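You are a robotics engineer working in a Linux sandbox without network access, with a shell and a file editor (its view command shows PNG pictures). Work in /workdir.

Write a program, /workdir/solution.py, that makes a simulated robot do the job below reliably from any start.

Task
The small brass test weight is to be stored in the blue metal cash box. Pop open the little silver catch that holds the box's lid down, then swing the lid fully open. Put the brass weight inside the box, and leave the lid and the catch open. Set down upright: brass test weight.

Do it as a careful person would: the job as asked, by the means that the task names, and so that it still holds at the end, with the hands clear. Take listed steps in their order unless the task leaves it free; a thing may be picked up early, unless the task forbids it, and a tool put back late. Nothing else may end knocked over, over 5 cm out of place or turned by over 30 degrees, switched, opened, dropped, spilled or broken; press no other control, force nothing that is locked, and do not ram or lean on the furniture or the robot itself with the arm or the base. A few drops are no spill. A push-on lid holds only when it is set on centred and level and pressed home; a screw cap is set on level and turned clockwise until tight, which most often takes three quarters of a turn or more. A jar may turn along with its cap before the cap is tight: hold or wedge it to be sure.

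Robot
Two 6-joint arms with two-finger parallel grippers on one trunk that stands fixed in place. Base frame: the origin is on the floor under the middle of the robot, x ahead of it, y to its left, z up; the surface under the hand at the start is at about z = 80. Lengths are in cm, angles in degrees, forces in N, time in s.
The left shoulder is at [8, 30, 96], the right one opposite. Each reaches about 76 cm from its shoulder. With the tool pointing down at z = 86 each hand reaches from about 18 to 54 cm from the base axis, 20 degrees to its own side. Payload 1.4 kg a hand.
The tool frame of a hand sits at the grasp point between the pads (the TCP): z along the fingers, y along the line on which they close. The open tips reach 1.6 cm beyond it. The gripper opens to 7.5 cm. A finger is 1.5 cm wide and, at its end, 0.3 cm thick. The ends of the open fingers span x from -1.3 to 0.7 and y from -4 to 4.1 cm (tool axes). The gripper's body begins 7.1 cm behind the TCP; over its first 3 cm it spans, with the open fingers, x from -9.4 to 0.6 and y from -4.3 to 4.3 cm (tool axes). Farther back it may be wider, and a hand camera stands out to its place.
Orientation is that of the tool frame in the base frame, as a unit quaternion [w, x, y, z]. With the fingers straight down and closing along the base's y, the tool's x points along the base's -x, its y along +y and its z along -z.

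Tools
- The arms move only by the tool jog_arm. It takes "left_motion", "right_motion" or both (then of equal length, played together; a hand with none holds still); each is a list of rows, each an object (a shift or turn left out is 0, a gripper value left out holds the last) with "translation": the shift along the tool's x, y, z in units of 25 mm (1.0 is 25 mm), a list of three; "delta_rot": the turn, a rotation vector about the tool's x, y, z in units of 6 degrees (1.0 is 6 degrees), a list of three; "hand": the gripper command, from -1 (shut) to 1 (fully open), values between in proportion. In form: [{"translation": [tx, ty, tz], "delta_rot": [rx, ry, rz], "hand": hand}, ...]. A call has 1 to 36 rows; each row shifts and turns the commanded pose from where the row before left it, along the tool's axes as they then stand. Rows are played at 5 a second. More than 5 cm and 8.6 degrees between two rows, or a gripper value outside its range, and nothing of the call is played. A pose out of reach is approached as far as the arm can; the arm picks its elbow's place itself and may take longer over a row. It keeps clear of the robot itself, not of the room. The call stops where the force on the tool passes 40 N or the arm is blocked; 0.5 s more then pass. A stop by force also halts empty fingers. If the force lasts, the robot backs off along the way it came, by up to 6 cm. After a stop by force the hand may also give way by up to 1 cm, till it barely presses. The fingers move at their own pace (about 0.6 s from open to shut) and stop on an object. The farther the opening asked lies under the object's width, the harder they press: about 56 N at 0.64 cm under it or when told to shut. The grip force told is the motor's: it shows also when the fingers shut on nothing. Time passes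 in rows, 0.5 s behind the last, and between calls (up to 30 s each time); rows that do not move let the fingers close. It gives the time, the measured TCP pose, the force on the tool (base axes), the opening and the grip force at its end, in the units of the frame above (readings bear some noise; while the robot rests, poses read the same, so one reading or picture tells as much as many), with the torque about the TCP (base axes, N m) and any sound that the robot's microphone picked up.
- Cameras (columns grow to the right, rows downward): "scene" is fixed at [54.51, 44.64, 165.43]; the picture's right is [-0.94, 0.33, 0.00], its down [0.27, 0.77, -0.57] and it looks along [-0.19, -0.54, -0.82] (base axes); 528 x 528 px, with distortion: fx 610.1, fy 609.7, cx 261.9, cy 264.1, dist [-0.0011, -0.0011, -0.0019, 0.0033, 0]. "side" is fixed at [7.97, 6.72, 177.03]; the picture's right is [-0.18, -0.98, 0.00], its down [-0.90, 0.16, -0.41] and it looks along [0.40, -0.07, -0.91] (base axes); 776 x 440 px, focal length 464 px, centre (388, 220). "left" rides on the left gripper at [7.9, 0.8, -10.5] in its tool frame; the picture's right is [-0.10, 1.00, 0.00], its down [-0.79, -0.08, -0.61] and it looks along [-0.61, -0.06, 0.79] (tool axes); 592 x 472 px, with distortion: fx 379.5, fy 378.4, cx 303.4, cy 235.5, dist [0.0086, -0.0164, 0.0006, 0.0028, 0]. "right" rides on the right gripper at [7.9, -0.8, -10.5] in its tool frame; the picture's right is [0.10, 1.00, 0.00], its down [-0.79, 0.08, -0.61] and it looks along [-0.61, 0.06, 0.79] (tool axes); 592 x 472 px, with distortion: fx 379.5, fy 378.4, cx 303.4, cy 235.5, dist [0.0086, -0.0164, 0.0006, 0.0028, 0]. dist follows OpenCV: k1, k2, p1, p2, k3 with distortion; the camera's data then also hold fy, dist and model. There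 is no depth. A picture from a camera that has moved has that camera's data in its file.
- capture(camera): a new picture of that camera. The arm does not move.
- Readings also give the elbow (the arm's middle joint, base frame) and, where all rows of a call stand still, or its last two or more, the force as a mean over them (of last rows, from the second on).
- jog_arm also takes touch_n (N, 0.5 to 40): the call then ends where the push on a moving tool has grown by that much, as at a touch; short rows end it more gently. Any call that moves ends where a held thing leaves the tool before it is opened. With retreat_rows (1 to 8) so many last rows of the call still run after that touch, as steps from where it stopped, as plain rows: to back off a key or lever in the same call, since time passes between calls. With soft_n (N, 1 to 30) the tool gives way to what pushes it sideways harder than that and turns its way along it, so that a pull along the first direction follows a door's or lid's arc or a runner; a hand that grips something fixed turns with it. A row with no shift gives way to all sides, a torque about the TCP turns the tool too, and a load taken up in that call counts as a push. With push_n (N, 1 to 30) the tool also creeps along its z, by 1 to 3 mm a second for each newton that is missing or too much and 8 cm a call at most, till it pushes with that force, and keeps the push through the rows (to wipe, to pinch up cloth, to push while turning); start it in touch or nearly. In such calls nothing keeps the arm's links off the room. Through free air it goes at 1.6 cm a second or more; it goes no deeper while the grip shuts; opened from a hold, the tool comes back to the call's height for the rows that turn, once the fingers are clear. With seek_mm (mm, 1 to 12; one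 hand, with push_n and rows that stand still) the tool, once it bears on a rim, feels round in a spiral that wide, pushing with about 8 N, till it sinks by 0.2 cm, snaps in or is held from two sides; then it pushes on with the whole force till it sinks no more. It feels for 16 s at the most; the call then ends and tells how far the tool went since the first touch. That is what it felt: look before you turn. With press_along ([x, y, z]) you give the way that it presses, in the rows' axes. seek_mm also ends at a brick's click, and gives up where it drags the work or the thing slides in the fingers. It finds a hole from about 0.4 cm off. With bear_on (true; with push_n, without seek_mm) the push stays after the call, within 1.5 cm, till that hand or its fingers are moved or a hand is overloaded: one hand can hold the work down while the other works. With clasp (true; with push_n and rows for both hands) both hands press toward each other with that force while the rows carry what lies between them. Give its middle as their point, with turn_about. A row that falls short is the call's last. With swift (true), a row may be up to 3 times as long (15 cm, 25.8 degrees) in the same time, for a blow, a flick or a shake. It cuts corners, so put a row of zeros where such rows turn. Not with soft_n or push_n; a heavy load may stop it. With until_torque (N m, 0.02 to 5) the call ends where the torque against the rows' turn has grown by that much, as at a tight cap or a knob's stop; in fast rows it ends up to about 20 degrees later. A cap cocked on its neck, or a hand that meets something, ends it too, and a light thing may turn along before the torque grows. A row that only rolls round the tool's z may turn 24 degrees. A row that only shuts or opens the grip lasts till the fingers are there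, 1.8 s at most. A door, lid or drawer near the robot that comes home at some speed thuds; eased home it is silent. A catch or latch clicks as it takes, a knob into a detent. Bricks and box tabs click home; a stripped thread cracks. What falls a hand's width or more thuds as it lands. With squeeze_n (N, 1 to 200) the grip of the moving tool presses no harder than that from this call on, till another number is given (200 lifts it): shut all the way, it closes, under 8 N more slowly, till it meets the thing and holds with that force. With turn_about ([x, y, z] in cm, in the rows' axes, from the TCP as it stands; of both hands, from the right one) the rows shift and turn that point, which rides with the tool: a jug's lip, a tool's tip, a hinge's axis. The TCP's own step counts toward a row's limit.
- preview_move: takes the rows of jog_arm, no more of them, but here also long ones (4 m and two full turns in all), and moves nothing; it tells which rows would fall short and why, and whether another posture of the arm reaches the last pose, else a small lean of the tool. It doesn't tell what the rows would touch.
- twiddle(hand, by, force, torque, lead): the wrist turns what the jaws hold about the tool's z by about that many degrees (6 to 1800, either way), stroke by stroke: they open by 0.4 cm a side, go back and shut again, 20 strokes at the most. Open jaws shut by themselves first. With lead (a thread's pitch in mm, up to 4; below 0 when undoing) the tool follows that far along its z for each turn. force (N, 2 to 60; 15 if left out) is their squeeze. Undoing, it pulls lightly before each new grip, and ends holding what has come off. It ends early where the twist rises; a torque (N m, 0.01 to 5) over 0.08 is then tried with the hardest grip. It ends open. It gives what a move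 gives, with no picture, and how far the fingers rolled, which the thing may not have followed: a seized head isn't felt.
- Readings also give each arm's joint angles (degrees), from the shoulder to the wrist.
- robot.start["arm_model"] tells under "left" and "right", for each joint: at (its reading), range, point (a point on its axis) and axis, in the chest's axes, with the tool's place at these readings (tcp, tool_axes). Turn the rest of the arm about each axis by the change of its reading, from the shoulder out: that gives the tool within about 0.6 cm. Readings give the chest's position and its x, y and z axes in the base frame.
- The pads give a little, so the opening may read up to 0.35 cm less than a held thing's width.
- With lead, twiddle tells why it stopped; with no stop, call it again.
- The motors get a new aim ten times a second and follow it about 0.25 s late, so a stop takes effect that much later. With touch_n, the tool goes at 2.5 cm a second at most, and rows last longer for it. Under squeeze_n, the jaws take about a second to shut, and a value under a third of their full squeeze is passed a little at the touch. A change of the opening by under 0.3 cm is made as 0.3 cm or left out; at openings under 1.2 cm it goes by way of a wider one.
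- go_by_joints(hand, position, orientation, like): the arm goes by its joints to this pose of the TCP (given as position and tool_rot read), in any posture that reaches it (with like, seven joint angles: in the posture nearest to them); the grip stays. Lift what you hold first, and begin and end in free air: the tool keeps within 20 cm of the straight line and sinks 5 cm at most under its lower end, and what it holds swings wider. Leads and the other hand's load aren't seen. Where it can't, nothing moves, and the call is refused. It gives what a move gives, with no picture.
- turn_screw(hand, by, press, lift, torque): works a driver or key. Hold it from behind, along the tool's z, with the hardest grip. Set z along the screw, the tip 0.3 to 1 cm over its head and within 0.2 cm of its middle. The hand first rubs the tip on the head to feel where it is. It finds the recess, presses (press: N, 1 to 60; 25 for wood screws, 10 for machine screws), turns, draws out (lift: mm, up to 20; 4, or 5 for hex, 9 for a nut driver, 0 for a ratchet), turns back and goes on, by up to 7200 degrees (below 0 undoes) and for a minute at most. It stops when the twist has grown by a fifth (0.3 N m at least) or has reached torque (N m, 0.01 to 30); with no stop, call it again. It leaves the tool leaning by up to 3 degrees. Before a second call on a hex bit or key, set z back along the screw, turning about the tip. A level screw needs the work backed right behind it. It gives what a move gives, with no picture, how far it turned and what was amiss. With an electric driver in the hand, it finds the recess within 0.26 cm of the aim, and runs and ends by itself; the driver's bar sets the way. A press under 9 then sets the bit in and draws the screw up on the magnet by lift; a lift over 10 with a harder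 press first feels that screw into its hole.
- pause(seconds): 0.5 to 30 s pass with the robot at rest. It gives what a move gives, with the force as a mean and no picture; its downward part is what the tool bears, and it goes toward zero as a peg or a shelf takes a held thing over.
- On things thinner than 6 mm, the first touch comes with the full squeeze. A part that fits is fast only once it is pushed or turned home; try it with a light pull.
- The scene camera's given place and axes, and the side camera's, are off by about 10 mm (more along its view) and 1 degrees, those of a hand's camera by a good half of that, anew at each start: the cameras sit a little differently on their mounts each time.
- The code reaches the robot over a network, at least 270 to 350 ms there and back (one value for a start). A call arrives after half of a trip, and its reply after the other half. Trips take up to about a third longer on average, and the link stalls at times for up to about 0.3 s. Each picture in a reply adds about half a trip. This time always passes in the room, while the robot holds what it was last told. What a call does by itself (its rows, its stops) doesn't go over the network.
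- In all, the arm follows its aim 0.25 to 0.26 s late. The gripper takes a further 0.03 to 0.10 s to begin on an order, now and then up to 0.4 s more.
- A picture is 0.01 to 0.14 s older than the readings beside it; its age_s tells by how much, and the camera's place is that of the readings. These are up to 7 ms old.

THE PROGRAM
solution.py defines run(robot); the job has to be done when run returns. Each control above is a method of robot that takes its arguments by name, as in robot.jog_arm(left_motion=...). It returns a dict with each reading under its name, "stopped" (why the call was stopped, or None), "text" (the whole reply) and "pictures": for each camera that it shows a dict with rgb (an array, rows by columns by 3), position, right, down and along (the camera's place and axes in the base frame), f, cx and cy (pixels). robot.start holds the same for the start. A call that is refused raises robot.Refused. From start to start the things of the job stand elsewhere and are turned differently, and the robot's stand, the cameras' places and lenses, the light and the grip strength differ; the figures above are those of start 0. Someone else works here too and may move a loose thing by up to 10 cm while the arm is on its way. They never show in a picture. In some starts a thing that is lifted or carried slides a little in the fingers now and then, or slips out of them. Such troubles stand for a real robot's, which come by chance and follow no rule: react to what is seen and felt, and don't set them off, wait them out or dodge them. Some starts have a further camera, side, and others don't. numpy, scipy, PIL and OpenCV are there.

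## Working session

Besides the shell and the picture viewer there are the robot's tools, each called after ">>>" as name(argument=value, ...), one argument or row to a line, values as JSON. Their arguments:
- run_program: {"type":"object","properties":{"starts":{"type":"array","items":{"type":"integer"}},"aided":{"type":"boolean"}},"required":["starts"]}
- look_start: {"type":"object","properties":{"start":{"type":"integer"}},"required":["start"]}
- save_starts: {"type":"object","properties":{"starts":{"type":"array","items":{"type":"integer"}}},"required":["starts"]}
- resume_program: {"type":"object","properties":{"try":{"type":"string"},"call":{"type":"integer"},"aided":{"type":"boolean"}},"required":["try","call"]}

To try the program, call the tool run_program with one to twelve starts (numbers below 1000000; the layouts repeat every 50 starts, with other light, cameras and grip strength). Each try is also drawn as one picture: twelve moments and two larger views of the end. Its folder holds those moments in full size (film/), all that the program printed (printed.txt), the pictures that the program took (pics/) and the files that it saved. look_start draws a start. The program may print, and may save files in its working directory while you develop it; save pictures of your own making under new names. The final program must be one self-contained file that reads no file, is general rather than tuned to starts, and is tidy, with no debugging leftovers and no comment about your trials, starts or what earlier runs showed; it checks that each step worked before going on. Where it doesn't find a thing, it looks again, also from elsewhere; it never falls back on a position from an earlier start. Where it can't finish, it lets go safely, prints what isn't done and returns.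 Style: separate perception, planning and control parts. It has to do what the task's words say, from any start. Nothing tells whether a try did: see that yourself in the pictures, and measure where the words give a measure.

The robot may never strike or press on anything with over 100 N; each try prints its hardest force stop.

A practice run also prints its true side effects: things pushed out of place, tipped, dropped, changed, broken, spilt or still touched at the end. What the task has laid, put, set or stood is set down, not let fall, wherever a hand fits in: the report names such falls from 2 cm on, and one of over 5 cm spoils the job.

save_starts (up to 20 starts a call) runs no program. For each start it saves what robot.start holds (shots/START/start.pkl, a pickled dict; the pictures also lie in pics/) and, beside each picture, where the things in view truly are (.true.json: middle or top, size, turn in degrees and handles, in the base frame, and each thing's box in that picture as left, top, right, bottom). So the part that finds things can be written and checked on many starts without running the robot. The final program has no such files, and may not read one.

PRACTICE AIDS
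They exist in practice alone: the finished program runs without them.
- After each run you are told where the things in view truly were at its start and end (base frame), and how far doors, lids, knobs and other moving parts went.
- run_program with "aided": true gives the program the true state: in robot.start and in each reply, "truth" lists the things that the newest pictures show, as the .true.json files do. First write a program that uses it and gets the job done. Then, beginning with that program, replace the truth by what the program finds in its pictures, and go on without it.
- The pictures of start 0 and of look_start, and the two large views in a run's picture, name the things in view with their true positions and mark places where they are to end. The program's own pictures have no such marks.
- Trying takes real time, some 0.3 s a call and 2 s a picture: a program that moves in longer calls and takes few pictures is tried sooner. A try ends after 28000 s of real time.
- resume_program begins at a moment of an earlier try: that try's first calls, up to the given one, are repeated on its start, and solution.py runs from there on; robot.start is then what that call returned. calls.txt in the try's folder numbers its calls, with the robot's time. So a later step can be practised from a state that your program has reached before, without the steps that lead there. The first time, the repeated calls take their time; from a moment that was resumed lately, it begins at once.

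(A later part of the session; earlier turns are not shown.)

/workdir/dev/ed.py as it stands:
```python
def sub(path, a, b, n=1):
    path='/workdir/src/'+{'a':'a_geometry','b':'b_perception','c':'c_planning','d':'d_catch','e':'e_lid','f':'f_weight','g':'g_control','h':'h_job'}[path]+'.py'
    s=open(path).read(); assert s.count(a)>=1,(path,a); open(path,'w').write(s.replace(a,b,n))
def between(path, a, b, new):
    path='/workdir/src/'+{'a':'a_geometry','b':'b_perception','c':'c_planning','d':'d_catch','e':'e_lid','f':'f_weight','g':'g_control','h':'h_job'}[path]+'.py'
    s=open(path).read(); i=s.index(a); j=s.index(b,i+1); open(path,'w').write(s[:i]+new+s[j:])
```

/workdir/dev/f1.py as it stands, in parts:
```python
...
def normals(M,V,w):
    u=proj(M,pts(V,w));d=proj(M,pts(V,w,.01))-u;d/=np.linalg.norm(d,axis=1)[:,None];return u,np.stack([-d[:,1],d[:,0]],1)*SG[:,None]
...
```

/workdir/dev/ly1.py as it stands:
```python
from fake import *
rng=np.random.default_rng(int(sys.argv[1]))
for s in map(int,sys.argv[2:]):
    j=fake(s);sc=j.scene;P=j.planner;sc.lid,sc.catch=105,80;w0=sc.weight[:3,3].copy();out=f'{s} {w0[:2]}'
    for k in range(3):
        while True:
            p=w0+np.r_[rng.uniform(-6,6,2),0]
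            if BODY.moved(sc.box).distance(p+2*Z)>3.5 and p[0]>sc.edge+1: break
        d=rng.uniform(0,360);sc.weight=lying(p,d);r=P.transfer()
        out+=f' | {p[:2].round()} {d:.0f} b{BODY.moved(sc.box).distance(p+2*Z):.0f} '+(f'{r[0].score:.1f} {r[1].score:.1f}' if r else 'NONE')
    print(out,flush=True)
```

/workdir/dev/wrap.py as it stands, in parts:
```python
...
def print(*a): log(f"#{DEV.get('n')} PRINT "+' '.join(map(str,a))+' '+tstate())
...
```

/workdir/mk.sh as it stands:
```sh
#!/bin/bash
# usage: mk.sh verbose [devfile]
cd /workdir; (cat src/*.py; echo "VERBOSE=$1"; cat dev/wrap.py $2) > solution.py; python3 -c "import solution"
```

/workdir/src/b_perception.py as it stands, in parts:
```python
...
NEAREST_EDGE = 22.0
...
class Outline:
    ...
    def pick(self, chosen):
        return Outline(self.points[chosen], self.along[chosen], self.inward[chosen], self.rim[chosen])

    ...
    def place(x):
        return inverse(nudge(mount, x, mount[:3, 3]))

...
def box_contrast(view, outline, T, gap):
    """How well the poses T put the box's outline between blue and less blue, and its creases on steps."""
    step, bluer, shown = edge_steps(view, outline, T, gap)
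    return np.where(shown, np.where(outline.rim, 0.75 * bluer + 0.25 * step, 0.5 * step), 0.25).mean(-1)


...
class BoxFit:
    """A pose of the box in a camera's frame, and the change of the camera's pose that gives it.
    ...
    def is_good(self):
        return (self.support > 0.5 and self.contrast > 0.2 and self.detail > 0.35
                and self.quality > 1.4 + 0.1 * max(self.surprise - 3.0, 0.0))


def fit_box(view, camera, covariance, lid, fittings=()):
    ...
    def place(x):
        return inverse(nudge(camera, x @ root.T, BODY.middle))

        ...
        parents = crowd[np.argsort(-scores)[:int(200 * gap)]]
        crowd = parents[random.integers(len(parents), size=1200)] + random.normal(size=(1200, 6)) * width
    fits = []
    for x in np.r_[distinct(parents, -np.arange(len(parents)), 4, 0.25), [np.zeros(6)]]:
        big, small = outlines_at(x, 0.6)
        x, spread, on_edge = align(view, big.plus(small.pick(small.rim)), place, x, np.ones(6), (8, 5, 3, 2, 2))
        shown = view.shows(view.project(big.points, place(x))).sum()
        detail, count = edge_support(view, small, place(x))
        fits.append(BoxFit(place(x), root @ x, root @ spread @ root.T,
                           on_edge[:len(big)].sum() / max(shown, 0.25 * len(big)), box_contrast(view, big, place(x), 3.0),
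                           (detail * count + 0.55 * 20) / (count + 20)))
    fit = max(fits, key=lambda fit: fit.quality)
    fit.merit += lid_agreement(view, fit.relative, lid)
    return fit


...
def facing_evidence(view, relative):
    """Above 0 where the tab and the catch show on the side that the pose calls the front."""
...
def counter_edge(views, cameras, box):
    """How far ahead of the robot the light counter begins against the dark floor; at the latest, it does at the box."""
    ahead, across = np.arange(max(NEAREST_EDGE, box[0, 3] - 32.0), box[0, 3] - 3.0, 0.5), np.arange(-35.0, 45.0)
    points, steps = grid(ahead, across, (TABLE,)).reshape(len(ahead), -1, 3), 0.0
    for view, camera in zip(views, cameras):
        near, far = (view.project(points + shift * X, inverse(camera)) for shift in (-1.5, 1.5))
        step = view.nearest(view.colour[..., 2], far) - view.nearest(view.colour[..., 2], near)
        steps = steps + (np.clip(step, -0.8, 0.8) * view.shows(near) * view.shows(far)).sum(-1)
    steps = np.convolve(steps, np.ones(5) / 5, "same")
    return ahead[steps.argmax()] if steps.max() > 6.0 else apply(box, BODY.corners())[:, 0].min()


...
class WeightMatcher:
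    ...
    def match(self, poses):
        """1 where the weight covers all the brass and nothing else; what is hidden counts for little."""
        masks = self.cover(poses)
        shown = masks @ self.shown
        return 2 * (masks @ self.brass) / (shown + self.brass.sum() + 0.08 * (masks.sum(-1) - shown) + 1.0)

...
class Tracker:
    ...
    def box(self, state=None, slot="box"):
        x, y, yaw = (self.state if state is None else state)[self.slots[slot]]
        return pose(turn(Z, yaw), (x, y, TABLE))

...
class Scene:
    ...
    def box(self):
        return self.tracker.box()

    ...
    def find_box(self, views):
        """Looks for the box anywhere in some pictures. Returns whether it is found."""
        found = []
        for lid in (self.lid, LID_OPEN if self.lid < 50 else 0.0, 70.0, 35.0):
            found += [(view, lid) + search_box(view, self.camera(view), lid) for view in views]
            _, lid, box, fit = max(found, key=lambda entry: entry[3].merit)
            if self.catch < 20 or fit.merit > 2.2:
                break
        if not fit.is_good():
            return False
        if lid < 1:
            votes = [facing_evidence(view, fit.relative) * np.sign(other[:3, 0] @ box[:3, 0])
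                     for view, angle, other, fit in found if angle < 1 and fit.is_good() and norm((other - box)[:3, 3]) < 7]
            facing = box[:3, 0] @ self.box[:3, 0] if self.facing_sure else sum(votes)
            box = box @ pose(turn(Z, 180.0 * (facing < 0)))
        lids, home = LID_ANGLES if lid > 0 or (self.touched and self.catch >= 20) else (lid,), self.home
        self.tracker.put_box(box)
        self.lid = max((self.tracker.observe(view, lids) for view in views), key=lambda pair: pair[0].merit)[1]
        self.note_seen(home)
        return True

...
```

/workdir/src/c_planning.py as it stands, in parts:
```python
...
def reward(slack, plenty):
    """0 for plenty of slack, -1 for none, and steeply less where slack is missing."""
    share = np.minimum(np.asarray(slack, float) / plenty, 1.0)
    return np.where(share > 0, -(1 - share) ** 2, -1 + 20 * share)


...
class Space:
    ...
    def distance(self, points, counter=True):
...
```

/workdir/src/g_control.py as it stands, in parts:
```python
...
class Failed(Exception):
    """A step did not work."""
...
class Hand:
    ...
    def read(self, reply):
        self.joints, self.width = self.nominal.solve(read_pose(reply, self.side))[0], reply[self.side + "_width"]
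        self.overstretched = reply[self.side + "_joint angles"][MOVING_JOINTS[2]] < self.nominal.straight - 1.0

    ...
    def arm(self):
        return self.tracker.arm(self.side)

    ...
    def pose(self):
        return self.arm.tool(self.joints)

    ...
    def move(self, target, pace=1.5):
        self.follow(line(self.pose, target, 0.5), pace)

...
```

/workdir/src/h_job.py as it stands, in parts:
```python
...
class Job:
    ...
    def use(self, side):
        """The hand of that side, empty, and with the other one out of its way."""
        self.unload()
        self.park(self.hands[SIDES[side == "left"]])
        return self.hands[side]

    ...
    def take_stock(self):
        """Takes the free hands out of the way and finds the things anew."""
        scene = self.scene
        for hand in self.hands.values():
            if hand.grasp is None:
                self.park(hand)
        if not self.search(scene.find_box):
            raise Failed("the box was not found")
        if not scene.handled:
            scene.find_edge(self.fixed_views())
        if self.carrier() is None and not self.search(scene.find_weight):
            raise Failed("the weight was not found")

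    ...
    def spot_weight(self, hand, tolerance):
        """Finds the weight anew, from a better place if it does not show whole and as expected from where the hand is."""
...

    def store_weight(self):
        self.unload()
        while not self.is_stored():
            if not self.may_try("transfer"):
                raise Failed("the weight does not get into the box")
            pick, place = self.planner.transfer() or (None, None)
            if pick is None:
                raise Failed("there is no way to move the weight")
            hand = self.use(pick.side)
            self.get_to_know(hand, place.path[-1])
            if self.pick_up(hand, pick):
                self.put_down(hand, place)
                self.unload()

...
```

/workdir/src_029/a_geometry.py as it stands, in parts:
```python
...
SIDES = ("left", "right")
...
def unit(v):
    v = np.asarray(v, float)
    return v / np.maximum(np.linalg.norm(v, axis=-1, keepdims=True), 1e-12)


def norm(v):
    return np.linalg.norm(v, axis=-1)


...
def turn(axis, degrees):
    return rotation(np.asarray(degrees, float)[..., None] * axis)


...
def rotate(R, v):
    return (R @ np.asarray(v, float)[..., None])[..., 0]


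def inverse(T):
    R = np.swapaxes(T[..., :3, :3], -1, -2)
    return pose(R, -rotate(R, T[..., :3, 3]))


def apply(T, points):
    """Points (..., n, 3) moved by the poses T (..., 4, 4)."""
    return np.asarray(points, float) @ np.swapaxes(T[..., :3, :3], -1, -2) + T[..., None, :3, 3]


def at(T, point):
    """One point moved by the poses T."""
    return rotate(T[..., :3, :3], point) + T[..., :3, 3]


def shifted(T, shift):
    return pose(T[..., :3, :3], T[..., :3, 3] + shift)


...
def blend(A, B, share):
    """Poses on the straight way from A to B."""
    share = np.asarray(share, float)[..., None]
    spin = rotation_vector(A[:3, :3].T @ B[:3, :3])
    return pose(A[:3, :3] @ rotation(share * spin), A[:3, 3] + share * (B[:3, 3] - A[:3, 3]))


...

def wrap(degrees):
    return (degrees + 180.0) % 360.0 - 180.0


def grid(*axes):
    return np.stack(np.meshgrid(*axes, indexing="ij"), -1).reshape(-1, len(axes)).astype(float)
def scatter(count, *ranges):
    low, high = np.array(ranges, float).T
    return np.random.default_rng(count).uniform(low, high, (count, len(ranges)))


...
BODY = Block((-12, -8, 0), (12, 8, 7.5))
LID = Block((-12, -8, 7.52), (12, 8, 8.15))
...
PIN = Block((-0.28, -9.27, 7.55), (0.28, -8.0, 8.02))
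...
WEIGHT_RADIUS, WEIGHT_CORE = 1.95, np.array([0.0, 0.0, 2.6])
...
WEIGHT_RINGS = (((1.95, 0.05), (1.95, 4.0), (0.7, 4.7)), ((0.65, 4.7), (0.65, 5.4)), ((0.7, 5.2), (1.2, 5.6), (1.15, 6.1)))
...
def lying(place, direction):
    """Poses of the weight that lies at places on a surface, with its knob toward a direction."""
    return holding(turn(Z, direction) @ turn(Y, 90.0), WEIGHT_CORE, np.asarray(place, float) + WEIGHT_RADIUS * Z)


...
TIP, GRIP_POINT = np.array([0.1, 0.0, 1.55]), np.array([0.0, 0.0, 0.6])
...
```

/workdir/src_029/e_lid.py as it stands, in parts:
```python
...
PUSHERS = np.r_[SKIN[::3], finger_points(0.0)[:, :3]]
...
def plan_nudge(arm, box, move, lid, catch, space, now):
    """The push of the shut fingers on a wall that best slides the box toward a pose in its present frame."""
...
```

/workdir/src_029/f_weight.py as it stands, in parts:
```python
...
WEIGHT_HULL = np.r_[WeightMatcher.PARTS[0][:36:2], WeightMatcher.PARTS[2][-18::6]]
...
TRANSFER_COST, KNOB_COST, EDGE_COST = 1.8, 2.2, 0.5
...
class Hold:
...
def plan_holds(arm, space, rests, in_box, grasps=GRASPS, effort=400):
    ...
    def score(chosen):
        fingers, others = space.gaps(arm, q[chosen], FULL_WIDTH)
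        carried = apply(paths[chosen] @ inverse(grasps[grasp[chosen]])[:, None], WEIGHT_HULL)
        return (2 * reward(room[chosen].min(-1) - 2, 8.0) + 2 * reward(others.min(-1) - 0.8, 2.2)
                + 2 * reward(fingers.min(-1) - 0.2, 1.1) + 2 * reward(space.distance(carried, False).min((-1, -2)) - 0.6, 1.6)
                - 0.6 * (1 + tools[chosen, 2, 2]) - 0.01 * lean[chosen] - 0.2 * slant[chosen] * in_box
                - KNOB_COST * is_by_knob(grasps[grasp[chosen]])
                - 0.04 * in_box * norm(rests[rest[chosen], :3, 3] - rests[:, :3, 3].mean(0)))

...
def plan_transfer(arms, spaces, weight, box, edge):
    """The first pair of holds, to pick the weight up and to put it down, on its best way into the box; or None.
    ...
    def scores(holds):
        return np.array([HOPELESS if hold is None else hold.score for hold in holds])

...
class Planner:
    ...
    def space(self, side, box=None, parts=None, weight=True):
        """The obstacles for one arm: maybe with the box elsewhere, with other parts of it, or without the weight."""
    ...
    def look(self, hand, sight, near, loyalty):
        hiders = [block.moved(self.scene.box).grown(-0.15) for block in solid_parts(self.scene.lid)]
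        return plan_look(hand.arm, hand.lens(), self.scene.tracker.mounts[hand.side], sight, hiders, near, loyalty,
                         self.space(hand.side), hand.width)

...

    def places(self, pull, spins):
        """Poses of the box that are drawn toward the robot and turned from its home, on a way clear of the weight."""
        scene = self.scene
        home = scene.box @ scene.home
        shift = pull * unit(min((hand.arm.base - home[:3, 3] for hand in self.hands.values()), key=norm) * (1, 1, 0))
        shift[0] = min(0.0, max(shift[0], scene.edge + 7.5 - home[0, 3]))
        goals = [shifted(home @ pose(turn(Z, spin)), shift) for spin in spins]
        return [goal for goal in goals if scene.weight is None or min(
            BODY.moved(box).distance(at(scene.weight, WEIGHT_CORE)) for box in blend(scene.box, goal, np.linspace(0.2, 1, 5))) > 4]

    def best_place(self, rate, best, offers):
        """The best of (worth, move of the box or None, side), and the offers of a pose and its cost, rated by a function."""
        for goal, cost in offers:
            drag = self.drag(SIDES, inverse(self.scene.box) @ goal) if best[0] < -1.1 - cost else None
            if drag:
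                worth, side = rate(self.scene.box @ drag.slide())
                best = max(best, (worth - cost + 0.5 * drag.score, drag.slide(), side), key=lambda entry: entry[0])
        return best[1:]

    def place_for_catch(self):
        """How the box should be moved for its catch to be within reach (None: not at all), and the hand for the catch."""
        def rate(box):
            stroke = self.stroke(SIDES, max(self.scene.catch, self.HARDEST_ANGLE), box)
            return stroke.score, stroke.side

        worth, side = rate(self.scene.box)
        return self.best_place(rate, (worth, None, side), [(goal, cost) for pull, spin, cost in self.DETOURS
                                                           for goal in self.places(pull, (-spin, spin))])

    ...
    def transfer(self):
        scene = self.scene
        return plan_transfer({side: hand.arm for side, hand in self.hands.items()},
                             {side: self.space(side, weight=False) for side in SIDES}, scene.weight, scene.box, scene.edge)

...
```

```bash
cd /workdir/dev && python3 - <<'EOF'
from ed import *
sub('h','''            pick, place = self.planner.transfer() or (None, None)
            if pick is None:
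                raise Failed("there is no way to move the weight")
            hand = self.use(pick.side)
''','''            pick, place = self.next_transfer()
            hand = self.use(pick.side)
''')
sub('h','''    def store_weight(self):
''','''    def next_transfer(self):
        """The holds for the weight's next move. If there seem to be none, the nearer hand first has a closer look."""
        holds = self.planner.transfer()
        if holds is None:
            self.spot_weight(self.use("left" if self.scene.weight[1, 3] > 0 else "right"), 0.0)
            holds = self.planner.transfer()
        if holds is None:
            raise Failed("there is no way to move the weight")
        return holds

    def store_weight(self):
''')
sub('b','''    ahead, across = np.arange(max(NEAREST_EDGE, box[0, 3] - 32.0), box[0, 3] - 3.0, 0.5), np.arange(-35.0, 45.0)
''','''    nearest = max(NEAREST_EDGE, box[0, 3] - 32.0)
    ahead, across = np.arange(nearest, max(box[0, 3] - 3.0, nearest + 3.0), 0.5), np.arange(-35.0, 45.0)
''')
EOF
cat ../src/e_lid.py; cat ../src/*.py | awk '{ if (length($0)>120) n++; if (length($0)>m) m=length($0)} END {print n, m}'
```

```text
# ---- The lid ----

PAD = np.array([(x, 0.0, z) for z in np.arange(TIP[2], -1.5, -0.15)
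                for x in np.arange(FINGER_BACK, np.interp(-z, -FINGER[:, 0], FINGER[:, 1]) - 0.05, -0.15)])
PUSHERS = np.r_[SKIN[::3], finger_points(0.0)[:, :3]]
FOOT_RADIUS = norm(BODY.half[:2])
LONGEST_NUDGE = 2.6


class Swing:
    """A way to move the lid or the whole box, in the box's frame.

    The tool goes from `hover` to the start of the first leg, along the legs and on to `leave`. With an
    `opening`, it pinches the tab, which is then `held` wide; without, its shut fingers push.
    """

    def __init__(self, side, score, hover, legs, leave, opening=0.0, held=0.0):
        self.side, self.score, self.hover, self.legs, self.leave = side, score, hover, legs, leave
        self.opening, self.held = opening, held

    def slide(self):
        """The box's new pose, where it goes along with the tool."""
        return self.legs[-1][-1] @ inverse(self.legs[0][0])


def swing_gaps(arm, q, width, lids, space):
    """Clearance of the fingers from the lid at its poses and from all else, and of the rest of the arm from anything."""
    centres, radii = arm.spheres(q, width)
    fingers, rest = split_gaps(space.distance(centres), radii)
    on_lid, beside_lid = split_gaps(LID.distance(apply(inverse(lids), centres)), radii)
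    return on_lid, fingers, np.minimum(rest, beside_lid)


def plan_pinch(arm, box, motion, space, now):
    """The best way to move the lid by its tab: held by its faces, or by its ends, about which it can turn.

    `motion` gives the lid's poses in the box's frame for shares of the way.
    """
    def swings(numbers, spin, shares):
        by_ends = spin % 180 != 0
        R = turn(Z, spin) @ rotation(numbers[:, :3] * (1, 0, 1)) @ DOWN @ turn(Y, numbers[:, 1])
        heights = PAD @ R[:, 2].T
        heights -= heights.min(0)
        weights = np.clip((1.6 - heights) / 0.3, 0, 1)
        weights /= weights.sum(0)
        local = weights.T @ PAD
        spot = np.c_[TAB.middle[0] + np.clip(numbers[:, 3], -1.6, 1.6) * (not by_ends),
                     np.full(len(R), TAB.middle[1]), TAB.low[2] + 0.4 + (weights * heights).sum(0)]
        pivot = (numbers[:, 4:5] * shares + numbers[:, 5:6] * 4 * shares * (1 - shares)) * by_ends
        path = motion(shares) @ holding(turn(X, pivot) @ R[:, None], local[:, None], spot[:, None])
        hover = motion(0.0) @ shifted(holding(R, local, spot), 3.0 * unit(Z - R[:, :, 2]))
        leave = shifted(path[:, -1], 3.5 * unit(0.5 * motion(1.0)[:3, 2] - path[:, -1, :3, 2]))
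        return np.concatenate([hover[:, None], path, leave[:, None]], 1), pivot

    def judge_of(spin, held):
        shares = np.linspace(0, 1, 9)
        lids = box @ motion(np.r_[0, shares, 1])

        def judge(numbers):
            path, pivot = swings(numbers, spin, shares)
            q, room = arm.solve(box @ path)

            def score(chosen):
                on_lid, fingers, rest = swing_gaps(arm, q[chosen], held, lids, space)
                askew = norm(numbers[chosen][:, [0, 2]])
                return (2 * reward(room[chosen].min(-1) - 1.5, 8.0) + 2 * reward(rest.min(-1) - 0.7, 1.8)
                        + reward(np.minimum(on_lid, fingers).min(-1) + 0.05, 0.3) - (askew / 9) ** 2
                        - 0.008 * np.abs(np.diff(pivot[chosen])).sum(-1) - 0.001 * norm(q[chosen, 0] - now))
            return reachable_first(room.min(-1) - 1.5, score, 250)
        return judge

    best = None
    for spin, held, opening in ((0, 0.8, 3.4), (180, 0.8, 3.4), (90, 5.0, FULL_WIDTH), (270, 5.0, FULL_WIDTH)):
        seeds = scatter(1500, (-5, 5), (-70, 70), (-5, 5), (-1.6, 1.6), (-10, 110), (-20, 20))
        numbers, score = evolve(judge_of(spin, held), seeds, np.array([3, 8, 3, 0.8, 12, 8]), size=70)
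        if best is None or score > best.score:
            path = swings(numbers[None], spin, np.linspace(0, 1, 52))[0][0]
            best = Swing(arm.side, score, path[0], [path[1:-1]], path[-1], opening, held)
    return best


def swinging(lid):
    """The lid's motion from an angle to its stop."""
    return lambda shares: lid_frame(lid + (LID_OPEN - 0.5 - lid) * np.asarray(shares))


def sliding(move):
    """The shut lid's motion while the box slides to a pose in its present frame."""
    return lambda shares: blend(np.eye(4), move, shares)


def wall_pushes(inside_too):
    """Spots on the box's walls, the directions into the walls there, and the directions in which a finger can push."""
    rows = []
    for half, facing in itertools.product((BODY.half, INSIDE.half)[:1 + inside_too], range(0, 360, 90)):
        R, outer = turn(Z, facing), half is BODY.half
        depth, length = np.abs(half @ R)[:2]
        for share, skew in itertools.product(np.linspace(-1, 1, 7), (-20.0, 0.0, 20.0)):
            into = R[:, 0] * (-1 if outer else 1)
            spot = R @ (depth, share * (length - (1.3 if outer else 2.5)), 5.0)
            rows.append((spot, into, rotate(turn(Z, skew), into)))
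    return np.moveaxis(np.array(rows), 1, 0)


def plan_nudge(arm, box, move, lid, catch, space, now):
    """The push of the shut fingers on a wall that best slides the box toward a pose in its present frame."""
    spots, normals, forces = wall_pushes(lid > 80)
    twists = np.c_[forces[:, :2], np.cross(spots, forces)[:, 2] / FOOT_RADIUS]
    wanted = np.r_[move[:2, 3], FOOT_RADIUS * math.radians(heading(move))]
    lengths = np.clip(twists @ wanted / norm(twists) ** 2, 0.0, LONGEST_NUDGE)
    left = (norm(wanted - lengths[:, None] * twists) / max(norm(wanted), 0.1)) ** 2
    spins = np.degrees(lengths * twists[:, 2] / FOOT_RADIUS)
    moves = pose(turn(Z, spins), rotate(turn(Z, spins / 2), lengths[:, None] * forces))
    fittings = Space(box_fittings(lid, catch) + box_blocks(lid)[1:])

    def pushes(numbers):
        push, R = numbers[:, 3].astype(int), box[:3, :3].T @ attitude(numbers)
        fingers = (PUSHERS - TIP) @ np.swapaxes(R, -1, -2) + spots[push, None]
        ahead = (((fingers - spots[push, None]) * normals[push, None]).sum(-1) * (fingers[..., 2] < LID.high[2] + 0.3)).max(-1)
        start = holding(R, TIP, spots[push] - ahead[:, None] * normals[push])
        hover = shifted(start, -2.5 * normals[push])
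        return np.stack([hover, start, moves[push] @ start, moves[push] @ hover], 1), push, ahead

    def judge(numbers):
        path, push, ahead = pushes(numbers)
        q, room = arm.solve(box @ path)

        def score(chosen):
            fingers, rest = space.gaps(arm, q[chosen, :2], 0.0)
            beside = fittings.distance(apply(path[chosen, 1], PUSHERS), False).min(-1)
            return (2 * reward(room[chosen].min(-1) - 1.5, 8.0) + 2 * reward(rest.min(-1) - 0.7, 1.8)
                    + reward(np.minimum(fingers[:, 0], beside) - 0.4, 0.8) - np.maximum(ahead[chosen] - 0.8, 0)
                    - 3.0 * left[push[chosen]] - 0.001 * norm(q[chosen, 0] - now))
        return reachable_first(room.min(-1) - 1.5, score, 700)

    useful = np.flatnonzero(left < 0.75)
    if not len(useful):
        return None
    seeds = np.c_[scatter(4000, (-85, 85), (-95, 50), (-180, 180)), np.resize(useful, 4000)]
    numbers, score = evolve(judge, seeds, np.array([10, 10, 20, 0]), size=120)
    path = pushes(numbers[None])[0][0]
    return Swing(arm.side, score, path[0], [through(path[1:3])], path[3])


def lid_resting_on(points):
    """The angle at which the lid rests on points (..., n, 3), and how far under it they reach."""
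    y, z = HINGE[1] - points[..., 1], points[..., 2] - HINGE[2]
    radius = np.hypot(y, z)
    depth = np.minimum(HINGE[1] - LID.low[1] - radius, LID.high[0] - np.abs(points[..., 0]))
    angles = np.degrees(np.arctan2(z, y) + (HINGE[2] - LID.low[2]) / np.maximum(radius, 1.0))
    return np.where(depth > 0, angles, 0.0).max(-1), depth.max(-1)


def about_hinge(R, x, radius, polar):
    """Tool poses with the fingertips at a radius and an angle about the hinge."""
    polar = np.radians(polar)
    x, y, z = np.broadcast_arrays(x, HINGE[1] - radius * np.cos(polar), HINGE[2] + radius * np.sin(polar))
    return holding(R, TIP, np.stack([x, y, z], -1))


def plan_prise(arm, box, catch, space, now):
    """The best way to swing the lid with the fingertips under its pin.

    They slip on under the lid itself only when it is steep: earlier, their friction would drag the box along.
    """
    catch_blocks = [block.moved(catch_frame(catch)) for block in CATCH]

    def swings(numbers, shares):
        R = box[:3, :3].T @ attitude(numbers)
        skin = (SKIN - TIP) @ np.swapaxes(R, -1, -2)
        tip = np.c_[numbers[:, 3], BODY.low[1] - 0.05 - skin[..., 1].max(-1), np.zeros(len(R))]
        skin = skin + tip[:, None]
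        under = np.minimum(PIN.high[0] + 0.15 - np.abs(skin[..., 0]), skin[..., 1] - PIN.low[1] + 0.2)
        tip[:, 2] = PIN.low[2] - 0.45 - np.where(under > 0, skin[..., 2], 0.0).max(-1)
        first = np.degrees(np.arctan2(tip[:, 2:] - HINGE[2], HINGE[1] - tip[:, 1:2]))
        radius = (np.hypot(HINGE[1] - tip[:, 1:2], tip[:, 2:] - HINGE[2])
                  - np.interp(shares, (0.05, 0.4, 0.75), (0.0, 0.15, 1.0)) * numbers[:, 4:5])
        spins = numbers[:, None, 5:8] * shares[:, None] + numbers[:, None, 8:11] * (4 * shares * (1 - shares))[:, None]
        R = rotation(spins) @ R[:, None]

        def poses(last):
            return about_hinge(R, tip[:, :1], radius, first + (last - first) * shares)

        path = poses(2 * LID_OPEN + 2.0 - lid_resting_on(apply(poses(LID_OPEN)[:, -1], PUSHERS))[0][:, None])
        hover = shifted(path[:, 0], -3.0 * Y)
        leave = shifted(path[:, -1], 3.5 * unit(-path[:, -1, :3, 2] - Y))
        return np.concatenate([hover[:, None], path, leave[:, None]], 1), skin

    shares = np.array([0.0, 0.1, 0.25, 0.4, 0.6, 0.75, 0.88, 1.0])

    def judge(numbers):
        path, skin = swings(numbers, shares)
        q, room = arm.solve(box @ path)

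        def score(chosen):
            angles, depth = lid_resting_on(apply(path[chosen], PUSHERS))
            angles = np.maximum(angles, LID_OPEN * np.r_[0.0, shares, 1.0])
            _, fingers, rest = swing_gaps(arm, q[chosen], 0.0, box @ lid_frame(angles), space)
            near = apply(path[chosen, :2], SKIN)
            beside = np.min([block.distance(near) for block in catch_blocks], 0).min((-1, -2))
            overlap = np.min([np.minimum(0.9 - np.abs(skin[chosen, :, 0] + shift), skin[chosen, :, 1] - PIN.low[1]).max(-1)
                              for shift in (-0.7, 0.7)], 0)
            slope = np.degrees(np.arcsin(-path[chosen, 1, 2, 2]))
            return (2 * reward(room[chosen].min(-1) - 1.5, 8.0) + 2 * reward(rest.min(-1) - 0.7, 1.8)
                    + reward(fingers[:, 3:].min(-1), 0.6) + 2 * reward(beside + 0.2, 0.7) + 2 * reward(overlap - 0.3, 0.55)
                    + 2 * reward(depth[:, 6:-1].min(-1) - 1.0, 1.0) - (np.maximum(slope - 5, 0) / 20) ** 2
                    - 0.004 * norm(numbers[chosen, 5:]) - 0.1 * numbers[chosen, 4] - 0.001 * norm(q[chosen, 0] - now))
        return reachable_first(room.min(-1) - 1.5, score, 400)

    turns = scatter(120000, (-100, 100), (-100, 100), (-180, 180))
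    R = attitude(turns)
    turns = turns[(np.abs(R[:, 2, 2] + 0.25) < 0.3) & (R[:, :, 2] @ box[:3, 1] > -0.1) & (np.abs(R[:, 2, 1]) > 0.6)]
    turns = turns[arm.solve(holding(attitude(turns), TIP, at(box, (0, -8.5, 6.5))))[1] > 1.5][:1200]
    if not len(turns):
        return None
    seeds = np.c_[turns, scatter(len(turns), (-0.5, 0.8), (2, 3), *[(-25, 25)] * 3, *[(-4, 4)] * 3)]
    numbers, score = evolve(judge, seeds, np.array([6, 6, 10, 0.3, 0.3] + [10] * 3 + [5] * 3), rounds=12, size=110)
    path = swings(numbers[None], np.linspace(0, 1, 55))[0][0]
    return Swing(arm.side, score, path[0], [path[1:7], path[6:-1]], path[-1])


def plan_shove(arm, box, lid, space, now):
    """The best way to push a partly open lid on to its stop with the shut fingers."""
    def swings(numbers, shares):
        R = rotation(numbers[:, None, 5:8] * shares[:, None]) @ (box[:3, :3].T @ attitude(numbers))[:, None]
        x, radius = numbers[:, 3:4], numbers[:, 4:5]
        wanted = polar = lid - 7.0 + (LID_OPEN + 8.5 - lid) * shares
        for _ in range(2):
            polar = polar + wanted - lid_resting_on(apply(about_hinge(R, x, radius, polar), PUSHERS))[0]
        path = about_hinge(R, x, radius, polar)
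        hover, leave = (shifted(path[:, end], -2.0 * path[:, end, :3, 2] - 1.5 * lid_frame(angle)[:3, 2])
                        for end, angle in ((0, lid), (-1, LID_OPEN)))
        return np.concatenate([hover[:, None], path, leave[:, None]], 1)

    def judge(numbers):
        path = swings(numbers, np.linspace(0, 1, 4))
        q, room = arm.solve(box @ path)

        def score(chosen):
            angles, depth = lid_resting_on(apply(path[chosen], PUSHERS))
            angles[:, :2], angles[:, -1] = lid, LID_OPEN
            on_lid, fingers, rest = swing_gaps(arm, q[chosen], 0.0, box @ lid_frame(angles), space)
            return (2 * reward(room[chosen].min(-1) - 1.5, 8.0) + 2 * reward(rest.min(-1) - 0.7, 1.8)
                    + reward(np.minimum(fingers.min(-1), on_lid[:, 0]) - 0.3, 1.2)
                    + 2 * reward(depth[:, 1:-1].min(-1) - 1.0, 1.2) - 0.03 * np.abs(numbers[chosen, 3])
                    - 0.08 * np.abs(numbers[chosen, 4] - 13.0) - 0.004 * norm(numbers[chosen, 5:])
                    - 0.001 * norm(q[chosen, 0] - now))
        return reachable_first(room.min(-1) - 1.5, score, 400)

    seeds = scatter(3000, (-90, 90), (-100, 40), (-180, 180), (-9, 9), (11, 14.5), *[(-10, 10)] * 3)
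    numbers, score = evolve(judge, seeds, np.array([10, 10, 20, 2.5, 0.7, 8, 8, 8]), rounds=7, size=110)
    path = swings(numbers[None], np.linspace(0, 1, 25))[0]
    return Swing(arm.side, score, path[0], [path[1:-1]], path[-1])
31 132
```

```bash
cd /workdir && for f in src/*.py; do awk -v f=$f '{ if (length($0)>120) print f":"NR": "$0}' $f; done; cat src/*.py > /tmp/all.py; python3 - <<'EOF'
import ast,collections,re
src=open('/tmp/all.py').read();t=ast.parse(src)
loads=collections.Counter()
for n in ast.walk(t):
    if isinstance(n,ast.Name) and isinstance(n.ctx,ast.Load): loads[n.id]+=1
    if isinstance(n,ast.Attribute) and isinstance(n.ctx,ast.Load): loads[n.attr]+=1
for n in ast.walk(t):
    if isinstance(n,(ast.FunctionDef,ast.ClassDef)) and not loads[n.name] and not n.name.startswith('__'): print('unused def',n.name)
    if isinstance(n,ast.Attribute) and isinstance(n.ctx,ast.Store) and not loads[n.attr]: print('unused attr',n.attr,n.lineno)
for n in t.body:
    if isinstance(n,ast.Assign):
        for m in ast.walk(n):
            if isinstance(m,ast.Name) and isinstance(m.ctx,ast.Store) and not loads[m.id]: print('unused global',m.id)
    if isinstance(n,(ast.Import,ast.ImportFrom)):
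        for a in n.names:
            if not loads[a.asname or a.name]: print('unused import',a.name)
for f in ast.walk(t):
    if isinstance(f,ast.FunctionDef):
        L={m.id for m in ast.walk(f) if isinstance(m,ast.Name) and isinstance(m.ctx,ast.Load)}
        S={m.id for m in ast.walk(f) if isinstance(m,ast.Name) and isinstance(m.ctx,ast.Store)}|{a.arg for a in f.args.args}
        for s in S-L-{'_','self'}: print('unused local',f.name,s)
EOF
```

```text
src/a_geometry.py:205: WEIGHT_RINGS = (((1.95, 0.05), (1.95, 4.0), (0.7, 4.7)), ((0.65, 4.7), (0.65, 5.4)), ((0.7, 5.2), (1.2, 5.6), (1.15, 6.1)))
src/a_geometry.py:341:         """Joints for tool poses, or for the nearest ones, and the room left to the next limit (below 0: out of reach)."""
src/b_perception.py:331:                            on_edge[:len(big)].sum() / max(shown, 0.25 * len(big)), box_contrast(view, big, place(x), 3.0),
src/b_perception.py:442:     PARTS = [np.array([(r * math.cos(a), r * math.sin(a), z) for r, z in rings for a in np.radians(np.arange(0, 360, 20))])
src/b_perception.py:475:         """The best pose that `place` makes of some numbers, and its match. Numbers cost the less the looser they are."""
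src/b_perception.py:518:     """The pose of the tool in the frame of the weight that it holds, from guesses in falling likelihood; and the match."""
src/b_perception.py:650:         """The box belongs where it is before the robot handles it, or where someone else has moved it since `home` held."""
src/b_perception.py:670:                      for view, angle, other, fit in found if angle < 1 and fit.is_good() and norm((other - box)[:3, 3]) < 7]
src/c_planning.py:195:     seeds = scatter(20000, (-85, 85), (-95, 60), (-180, 180), (0.8 * distance, 1.6 * distance), (-0.4, 0.4), (-0.45, 0.1))
src/e_lid.py:29:     """Clearance of the fingers from the lid at its poses and from all else, and of the rest of the arm from anything."""
src/e_lid.py:121:         ahead = (((fingers - spots[push, None]) * normals[push, None]).sum(-1) * (fingers[..., 2] < LID.high[2] + 0.3)).max(-1)
src/e_lid.py:203:             overlap = np.min([np.minimum(0.9 - np.abs(skin[chosen, :, 0] + shift), skin[chosen, :, 1] - PIN.low[1]).max(-1)
src/e_lid.py:207:                     + reward(fingers[:, 3:].min(-1), 0.6) + 2 * reward(beside + 0.2, 0.7) + 2 * reward(overlap - 0.3, 0.55)
src/f_weight.py:24:     """What a grasp may have become as the load slid down, the likeliest first. The fingers' width tells body from knob."""
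src/f_weight.py:73:                 + 2 * reward(fingers.min(-1) - 0.2, 1.1) + 2 * reward(space.distance(carried, False).min((-1, -2)) - 0.6, 1.6)
src/f_weight.py:115:             rests += [lying(spot, direction) for spot in spots[spots[:, 0] > edge + 10][::3] for direction in range(0, 360, 45)]
src/f_weight.py:119:                 onward = scores(relay) + (scores(relay) + worth).max() - TRANSFER_COST - EDGE_COST * (rest[0, 3] < edge + 8)
src/f_weight.py:186:         """How to slide the box toward a pose in its present frame: by its tab while it is shut, or by a push; or None."""
src/f_weight.py:189:             found.append(plan_nudge(hand.arm, scene.box, move, scene.lid, scene.catch, self.space(hand.side), hand.joints))
src/f_weight.py:203:             BODY.moved(box).distance(at(scene.weight, WEIGHT_CORE)) for box in blend(scene.box, goal, np.linspace(0.2, 1, 5))) > 4]
src/f_weight.py:206:         """The best of (worth, move of the box or None, side), and the offers of a pose and its cost, rated by a function."""
src/f_weight.py:215:         """How the box should be moved for its catch to be within reach (None: not at all), and the hand for the catch."""
src/f_weight.py:225:         """How the box should be moved to be near its home, with its lid and its floor within reach, and the lid's hand."""
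src/f_weight.py:234:         return self.best_place(rate, (worth, None, side), [(goal, cost) for goal in self.places(pull, (0.0, -spin, spin))])
src/f_weight.py:239:                              {side: self.space(side, weight=False) for side in SIDES}, scene.weight, scene.box, scene.edge)
src/f_weight.py:242:         """A hold's path that leads straight up from the ground under the held weight, or None where that is not free."""
src/h_job.py:246:         """Slides the box toward a pose in its present frame, and measures where it gets to. Returns whether it was tried."""
src/h_job.py:260:         """Slides the box till a function is content with its place, but leaves some drags for later. Returns its choice of side."""
src/h_job.py:300:         """Finds the weight anew, from a better place if it does not show whole and as expected from where the hand is."""
src/h_job.py:324:         """Grasps the weight, looking at it on the way down, and lifts it. Returns False if it has to be planned anew."""
src/h_job.py:400:         """Carries the weight over its place and sets it down. Gives up that place if the weight has slid in the fingers."""
unused def wrap
unused def run
```

```bash
cd /workdir/dev && python3 - <<'EOF'
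from ed import *
sub('a','''def wrap(degrees):
    return (degrees + 180.0) % 360.0 - 180.0


''','')
sub('a','''((0.65, 4.7), (0.65, 5.4)), ((0.7, 5.2)''','''((0.65, 4.7), (0.65, 5.4)),
                ((0.7, 5.2)''')
sub('a','''"""Joints for tool poses, or for the nearest ones, and the room left to the next limit (below 0: out of reach)."""''','''"""Joints for tool poses, or the nearest ones, and the room left to the next limit (below 0: out of reach)."""''')
sub('b','''        fits.append(BoxFit(place(x), root @ x, root @ spread @ root.T,
                           on_edge[:len(big)].sum() / max(shown, 0.25 * len(big)), box_contrast(view, big, place(x), 3.0),
                           (detail * count + 0.55 * 20) / (count + 20)))''','''        support = on_edge[:len(big)].sum() / max(shown, 0.25 * len(big))
        fits.append(BoxFit(place(x), root @ x, root @ spread @ root.T, support, box_contrast(view, big, place(x), 3.0),
                           (detail * count + 0.55 * 20) / (count + 20)))''')
sub('b','''    PARTS = [np.array([(r * math.cos(a), r * math.sin(a), z) for r, z in rings for a in np.radians(np.arange(0, 360, 20))])
             for rings in WEIGHT_RINGS]''','''    PARTS = [np.concatenate([rotate(turn(Z, np.arange(0, 360, 20)), (radius, 0.0, height)) for radius, height in rings])
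             for rings in WEIGHT_RINGS]''')
sub('b','''"""The best pose that `place` makes of some numbers, and its match. Numbers cost the less the looser they are."""''','''"""The best pose that `place` makes of some numbers, and its match. The looser a number, the less it costs."""''')
sub('b','''"""The pose of the tool in the frame of the weight that it holds, from guesses in falling likelihood; and the match."""''','''"""The tool's pose in the frame of the weight that it holds, and the match. The likeliest guess comes first."""''')
sub('b','''"""The box belongs where it is before the robot handles it, or where someone else has moved it since `home` held."""''','''"""The box belongs where it is before the robot handles it, or where someone else has moved it meanwhile."""''')
sub('b','''            votes = [facing_evidence(view, fit.relative) * np.sign(other[:3, 0] @ box[:3, 0])
                     for view, angle, other, fit in found if angle < 1 and fit.is_good() and norm((other - box)[:3, 3]) < 7]''','''            votes = [facing_evidence(view, fit.relative) * np.sign(other[:3, 0] @ box[:3, 0])
                     for view, angle, other, fit in found
                     if angle < 1 and fit.is_good() and norm((other - box)[:3, 3]) < 7]''')
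sub('c','''    seeds = scatter(20000, (-85, 85), (-95, 60), (-180, 180), (0.8 * distance, 1.6 * distance), (-0.4, 0.4), (-0.45, 0.1))''','''    seeds = scatter(20000, (-85, 85), (-95, 60), (-180, 180),
                    (0.8 * distance, 1.6 * distance), (-0.4, 0.4), (-0.45, 0.1))''')
sub('e','''"""Clearance of the fingers from the lid at its poses and from all else, and of the rest of the arm from anything."""''','''"""Clearance of the fingers from the lid at its poses and from all else, and that of the rest of the arm."""''')
sub('e','''        fingers = (PUSHERS - TIP) @ np.swapaxes(R, -1, -2) + spots[push, None]
        ahead = (((fingers - spots[push, None]) * normals[push, None]).sum(-1) * (fingers[..., 2] < LID.high[2] + 0.3)).max(-1)
''','''        fingers = (PUSHERS - TIP) @ np.swapaxes(R, -1, -2)
        at_wall = fingers[..., 2] + spots[push, None, 2] < LID.high[2] + 0.3
        ahead = ((fingers * normals[push, None]).sum(-1) * at_wall).max(-1)
''')
sub('e','''            overlap = np.min([np.minimum(0.9 - np.abs(skin[chosen, :, 0] + shift), skin[chosen, :, 1] - PIN.low[1]).max(-1)
                              for shift in (-0.7, 0.7)], 0)
''','''            across, under = skin[chosen, :, 0], skin[chosen, :, 1] - PIN.low[1]
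            overlap = np.min([np.minimum(0.9 - np.abs(across + shift), under).max(-1) for shift in (-0.7, 0.7)], 0)
''')
sub('e','''                    + reward(fingers[:, 3:].min(-1), 0.6) + 2 * reward(beside + 0.2, 0.7) + 2 * reward(overlap - 0.3, 0.55)
                    + 2 * reward(depth[:, 6:-1].min(-1) - 1.0, 1.0) - (np.maximum(slope - 5, 0) / 20) ** 2
                    - 0.004 * norm(numbers[chosen, 5:]) - 0.1 * numbers[chosen, 4] - 0.001 * norm(q[chosen, 0] - now))''','''                    + reward(fingers[:, 3:].min(-1), 0.6) + 2 * reward(beside + 0.2, 0.7)
                    + 2 * reward(overlap - 0.3, 0.55) + 2 * reward(depth[:, 6:-1].min(-1) - 1.0, 1.0)
                    - (np.maximum(slope - 5, 0) / 20) ** 2 - 0.004 * norm(numbers[chosen, 5:])
                    - 0.1 * numbers[chosen, 4] - 0.001 * norm(q[chosen, 0] - now))''')
sub('f','''"""What a grasp may have become as the load slid down, the likeliest first. The fingers' width tells body from knob."""''','''"""What a grasp may have become as the load slid down, the likeliest first. The width tells body from knob."""''')
sub('f','''        carried = apply(paths[chosen] @ inverse(grasps[grasp[chosen]])[:, None], WEIGHT_HULL)
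''','''        carried = space.distance(apply(paths[chosen] @ inverse(grasps[grasp[chosen]])[:, None], WEIGHT_HULL), False)
''')
sub('f','''2 * reward(space.distance(carried, False).min((-1, -2)) - 0.6, 1.6)''','''2 * reward(carried.min((-1, -2)) - 0.6, 1.6)''')
sub('f','''            rests += [lying(spot, direction) for spot in spots[spots[:, 0] > edge + 10][::3] for direction in range(0, 360, 45)]''','''            rests += [lying(spot, way) for spot in spots[spots[:, 0] > edge + 10][::3] for way in range(0, 360, 45)]''')
sub('f','''                onward = scores(relay) + (scores(relay) + worth).max() - TRANSFER_COST - EDGE_COST * (rest[0, 3] < edge + 8)
''','''                cost = TRANSFER_COST + EDGE_COST * (rest[0, 3] < edge + 8)
                onward = scores(relay) + (scores(relay) + worth).max() - cost
''')
sub('f','''"""How to slide the box toward a pose in its present frame: by its tab while it is shut, or by a push; or None."""''','''"""How to slide the box toward a pose in its present frame, by a push or by its shut lid's tab; or None."""''')
sub('f','''            found.append(plan_nudge(hand.arm, scene.box, move, scene.lid, scene.catch, self.space(hand.side), hand.joints))
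''','''            space = self.space(hand.side)
            found.append(plan_nudge(hand.arm, scene.box, move, scene.lid, scene.catch, space, hand.joints))
''')
between('f','''    def places(self, pull, spins):''','''    def best_place''','''    def places(self, pull, spins):
        """Poses of the box that are drawn toward the robot and turned from its home, on a way clear of the weight."""
        def clears_weight(goal):
            boxes = blend(scene.box, goal, np.linspace(0.2, 1, 5))
            return BODY.distance(at(inverse(boxes) @ scene.weight, WEIGHT_CORE)).min() > 4

        scene = self.scene
        home = scene.box @ scene.home
        shift = pull * unit(min((hand.arm.base - home[:3, 3] for hand in self.hands.values()), key=norm) * (1, 1, 0))
        shift[0] = min(0.0, max(shift[0], scene.edge + 7.5 - home[0, 3]))
        goals = [shifted(home @ pose(turn(Z, spin)), shift) for spin in spins]
        return [goal for goal in goals if scene.weight is None or clears_weight(goal)]

''')
sub('f','''        """The best of (worth, move of the box or None, side), and the offers of a pose and its cost, rated by a function."""''','''        """The move of the box, or None, and the side that are worth the most.

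        `best` holds (worth, move, side) so far, `offers` hold (pose, cost), and `rate` gives (worth, side) of a pose.
        """''')
sub('f','''"""How the box should be moved for its catch to be within reach (None: not at all), and the hand for the catch."""''','''"""How to move the box for its catch to be within reach (None: not at all), and the side for the catch."""''')
sub('f','''"""How the box should be moved to be near its home, with its lid and its floor within reach, and the lid's hand."""''','''"""How to move the box to be near its home, with its lid and floor within reach, and the side for the lid."""''')
sub('f','''        return self.best_place(rate, (worth, None, side), [(goal, cost) for goal in self.places(pull, (0.0, -spin, spin))])''','''        offers = [(goal, cost) for goal in self.places(pull, (0.0, -spin, spin))]
        return self.best_place(rate, (worth, None, side), offers)''')
sub('f','''        return self.best_place(rate, (worth, None, side), [(goal, cost) for pull, spin, cost in self.DETOURS
                                                           for goal in self.places(pull, (-spin, spin))])''','''        offers = [(goal, cost) for pull, spin, cost in self.DETOURS for goal in self.places(pull, (-spin, spin))]
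        return self.best_place(rate, (worth, None, side), offers)''')
sub('f','''        scene = self.scene
        return plan_transfer({side: hand.arm for side, hand in self.hands.items()},
                             {side: self.space(side, weight=False) for side in SIDES}, scene.weight, scene.box, scene.edge)''','''        arms = {side: hand.arm for side, hand in self.hands.items()}
        spaces = {side: self.space(side, weight=False) for side in SIDES}
        return plan_transfer(arms, spaces, self.scene.weight, self.scene.box, self.scene.edge)''')
sub('f','''"""A hold's path that leads straight up from the ground under the held weight, or None where that is not free."""''','''"""A hold's path straight up from the ground under the held weight, or None where that is not free."""''')
sub('h','''"""Slides the box toward a pose in its present frame, and measures where it gets to. Returns whether it was tried."""''','''"""Slides the box toward a pose in its present frame and sees where it gets to. Returns whether it was tried."""''')
sub('h','''        """Slides the box till a function is content with its place, but leaves some drags for later. Returns its choice of side."""''','''        """Slides the box till `choose` is content, but keeps some drags in reserve. Returns the chosen side."""''')
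sub('h','''"""Finds the weight anew, from a better place if it does not show whole and as expected from where the hand is."""''','''"""Finds the weight anew, from a better place if the hand does not see it whole and as expected."""''')
sub('h','''"""Grasps the weight, looking at it on the way down, and lifts it. Returns False if it has to be planned anew."""''','''"""Grasps the weight, looking at it on the way down, and lifts it. Returns False if a new plan is needed."""''')
sub('h','''"""Carries the weight over its place and sets it down. Gives up that place if the weight has slid in the fingers."""''','''"""Carries the weight over its place and sets it down. Gives that place up if the weight has slid."""''')
EOF
cd ..; for f in src/*.py; do awk -v f=$f '{ if (length($0)>120) print f":"NR": "$0}' $f; done; ./mk.sh 2; cd dev; python3 fake.py 12; python3 ly1.py 1 2
```

```text
12 | catch ([-1.1, 1.6], -20) right 24s lw5.0 -1.2 | catch stay right 4s | lid stay right 2s home 1.9 20 restore r-0.2 r-1.2 r-0.1 r-0.1 r-1.8 r-1.8
2 [54.4 11.5] | [55. 17.] 52 b18 -0.6 -0.6 | [60.  9.] 152 b12 NONE | [58. 10.] 198 b13 NONE
```

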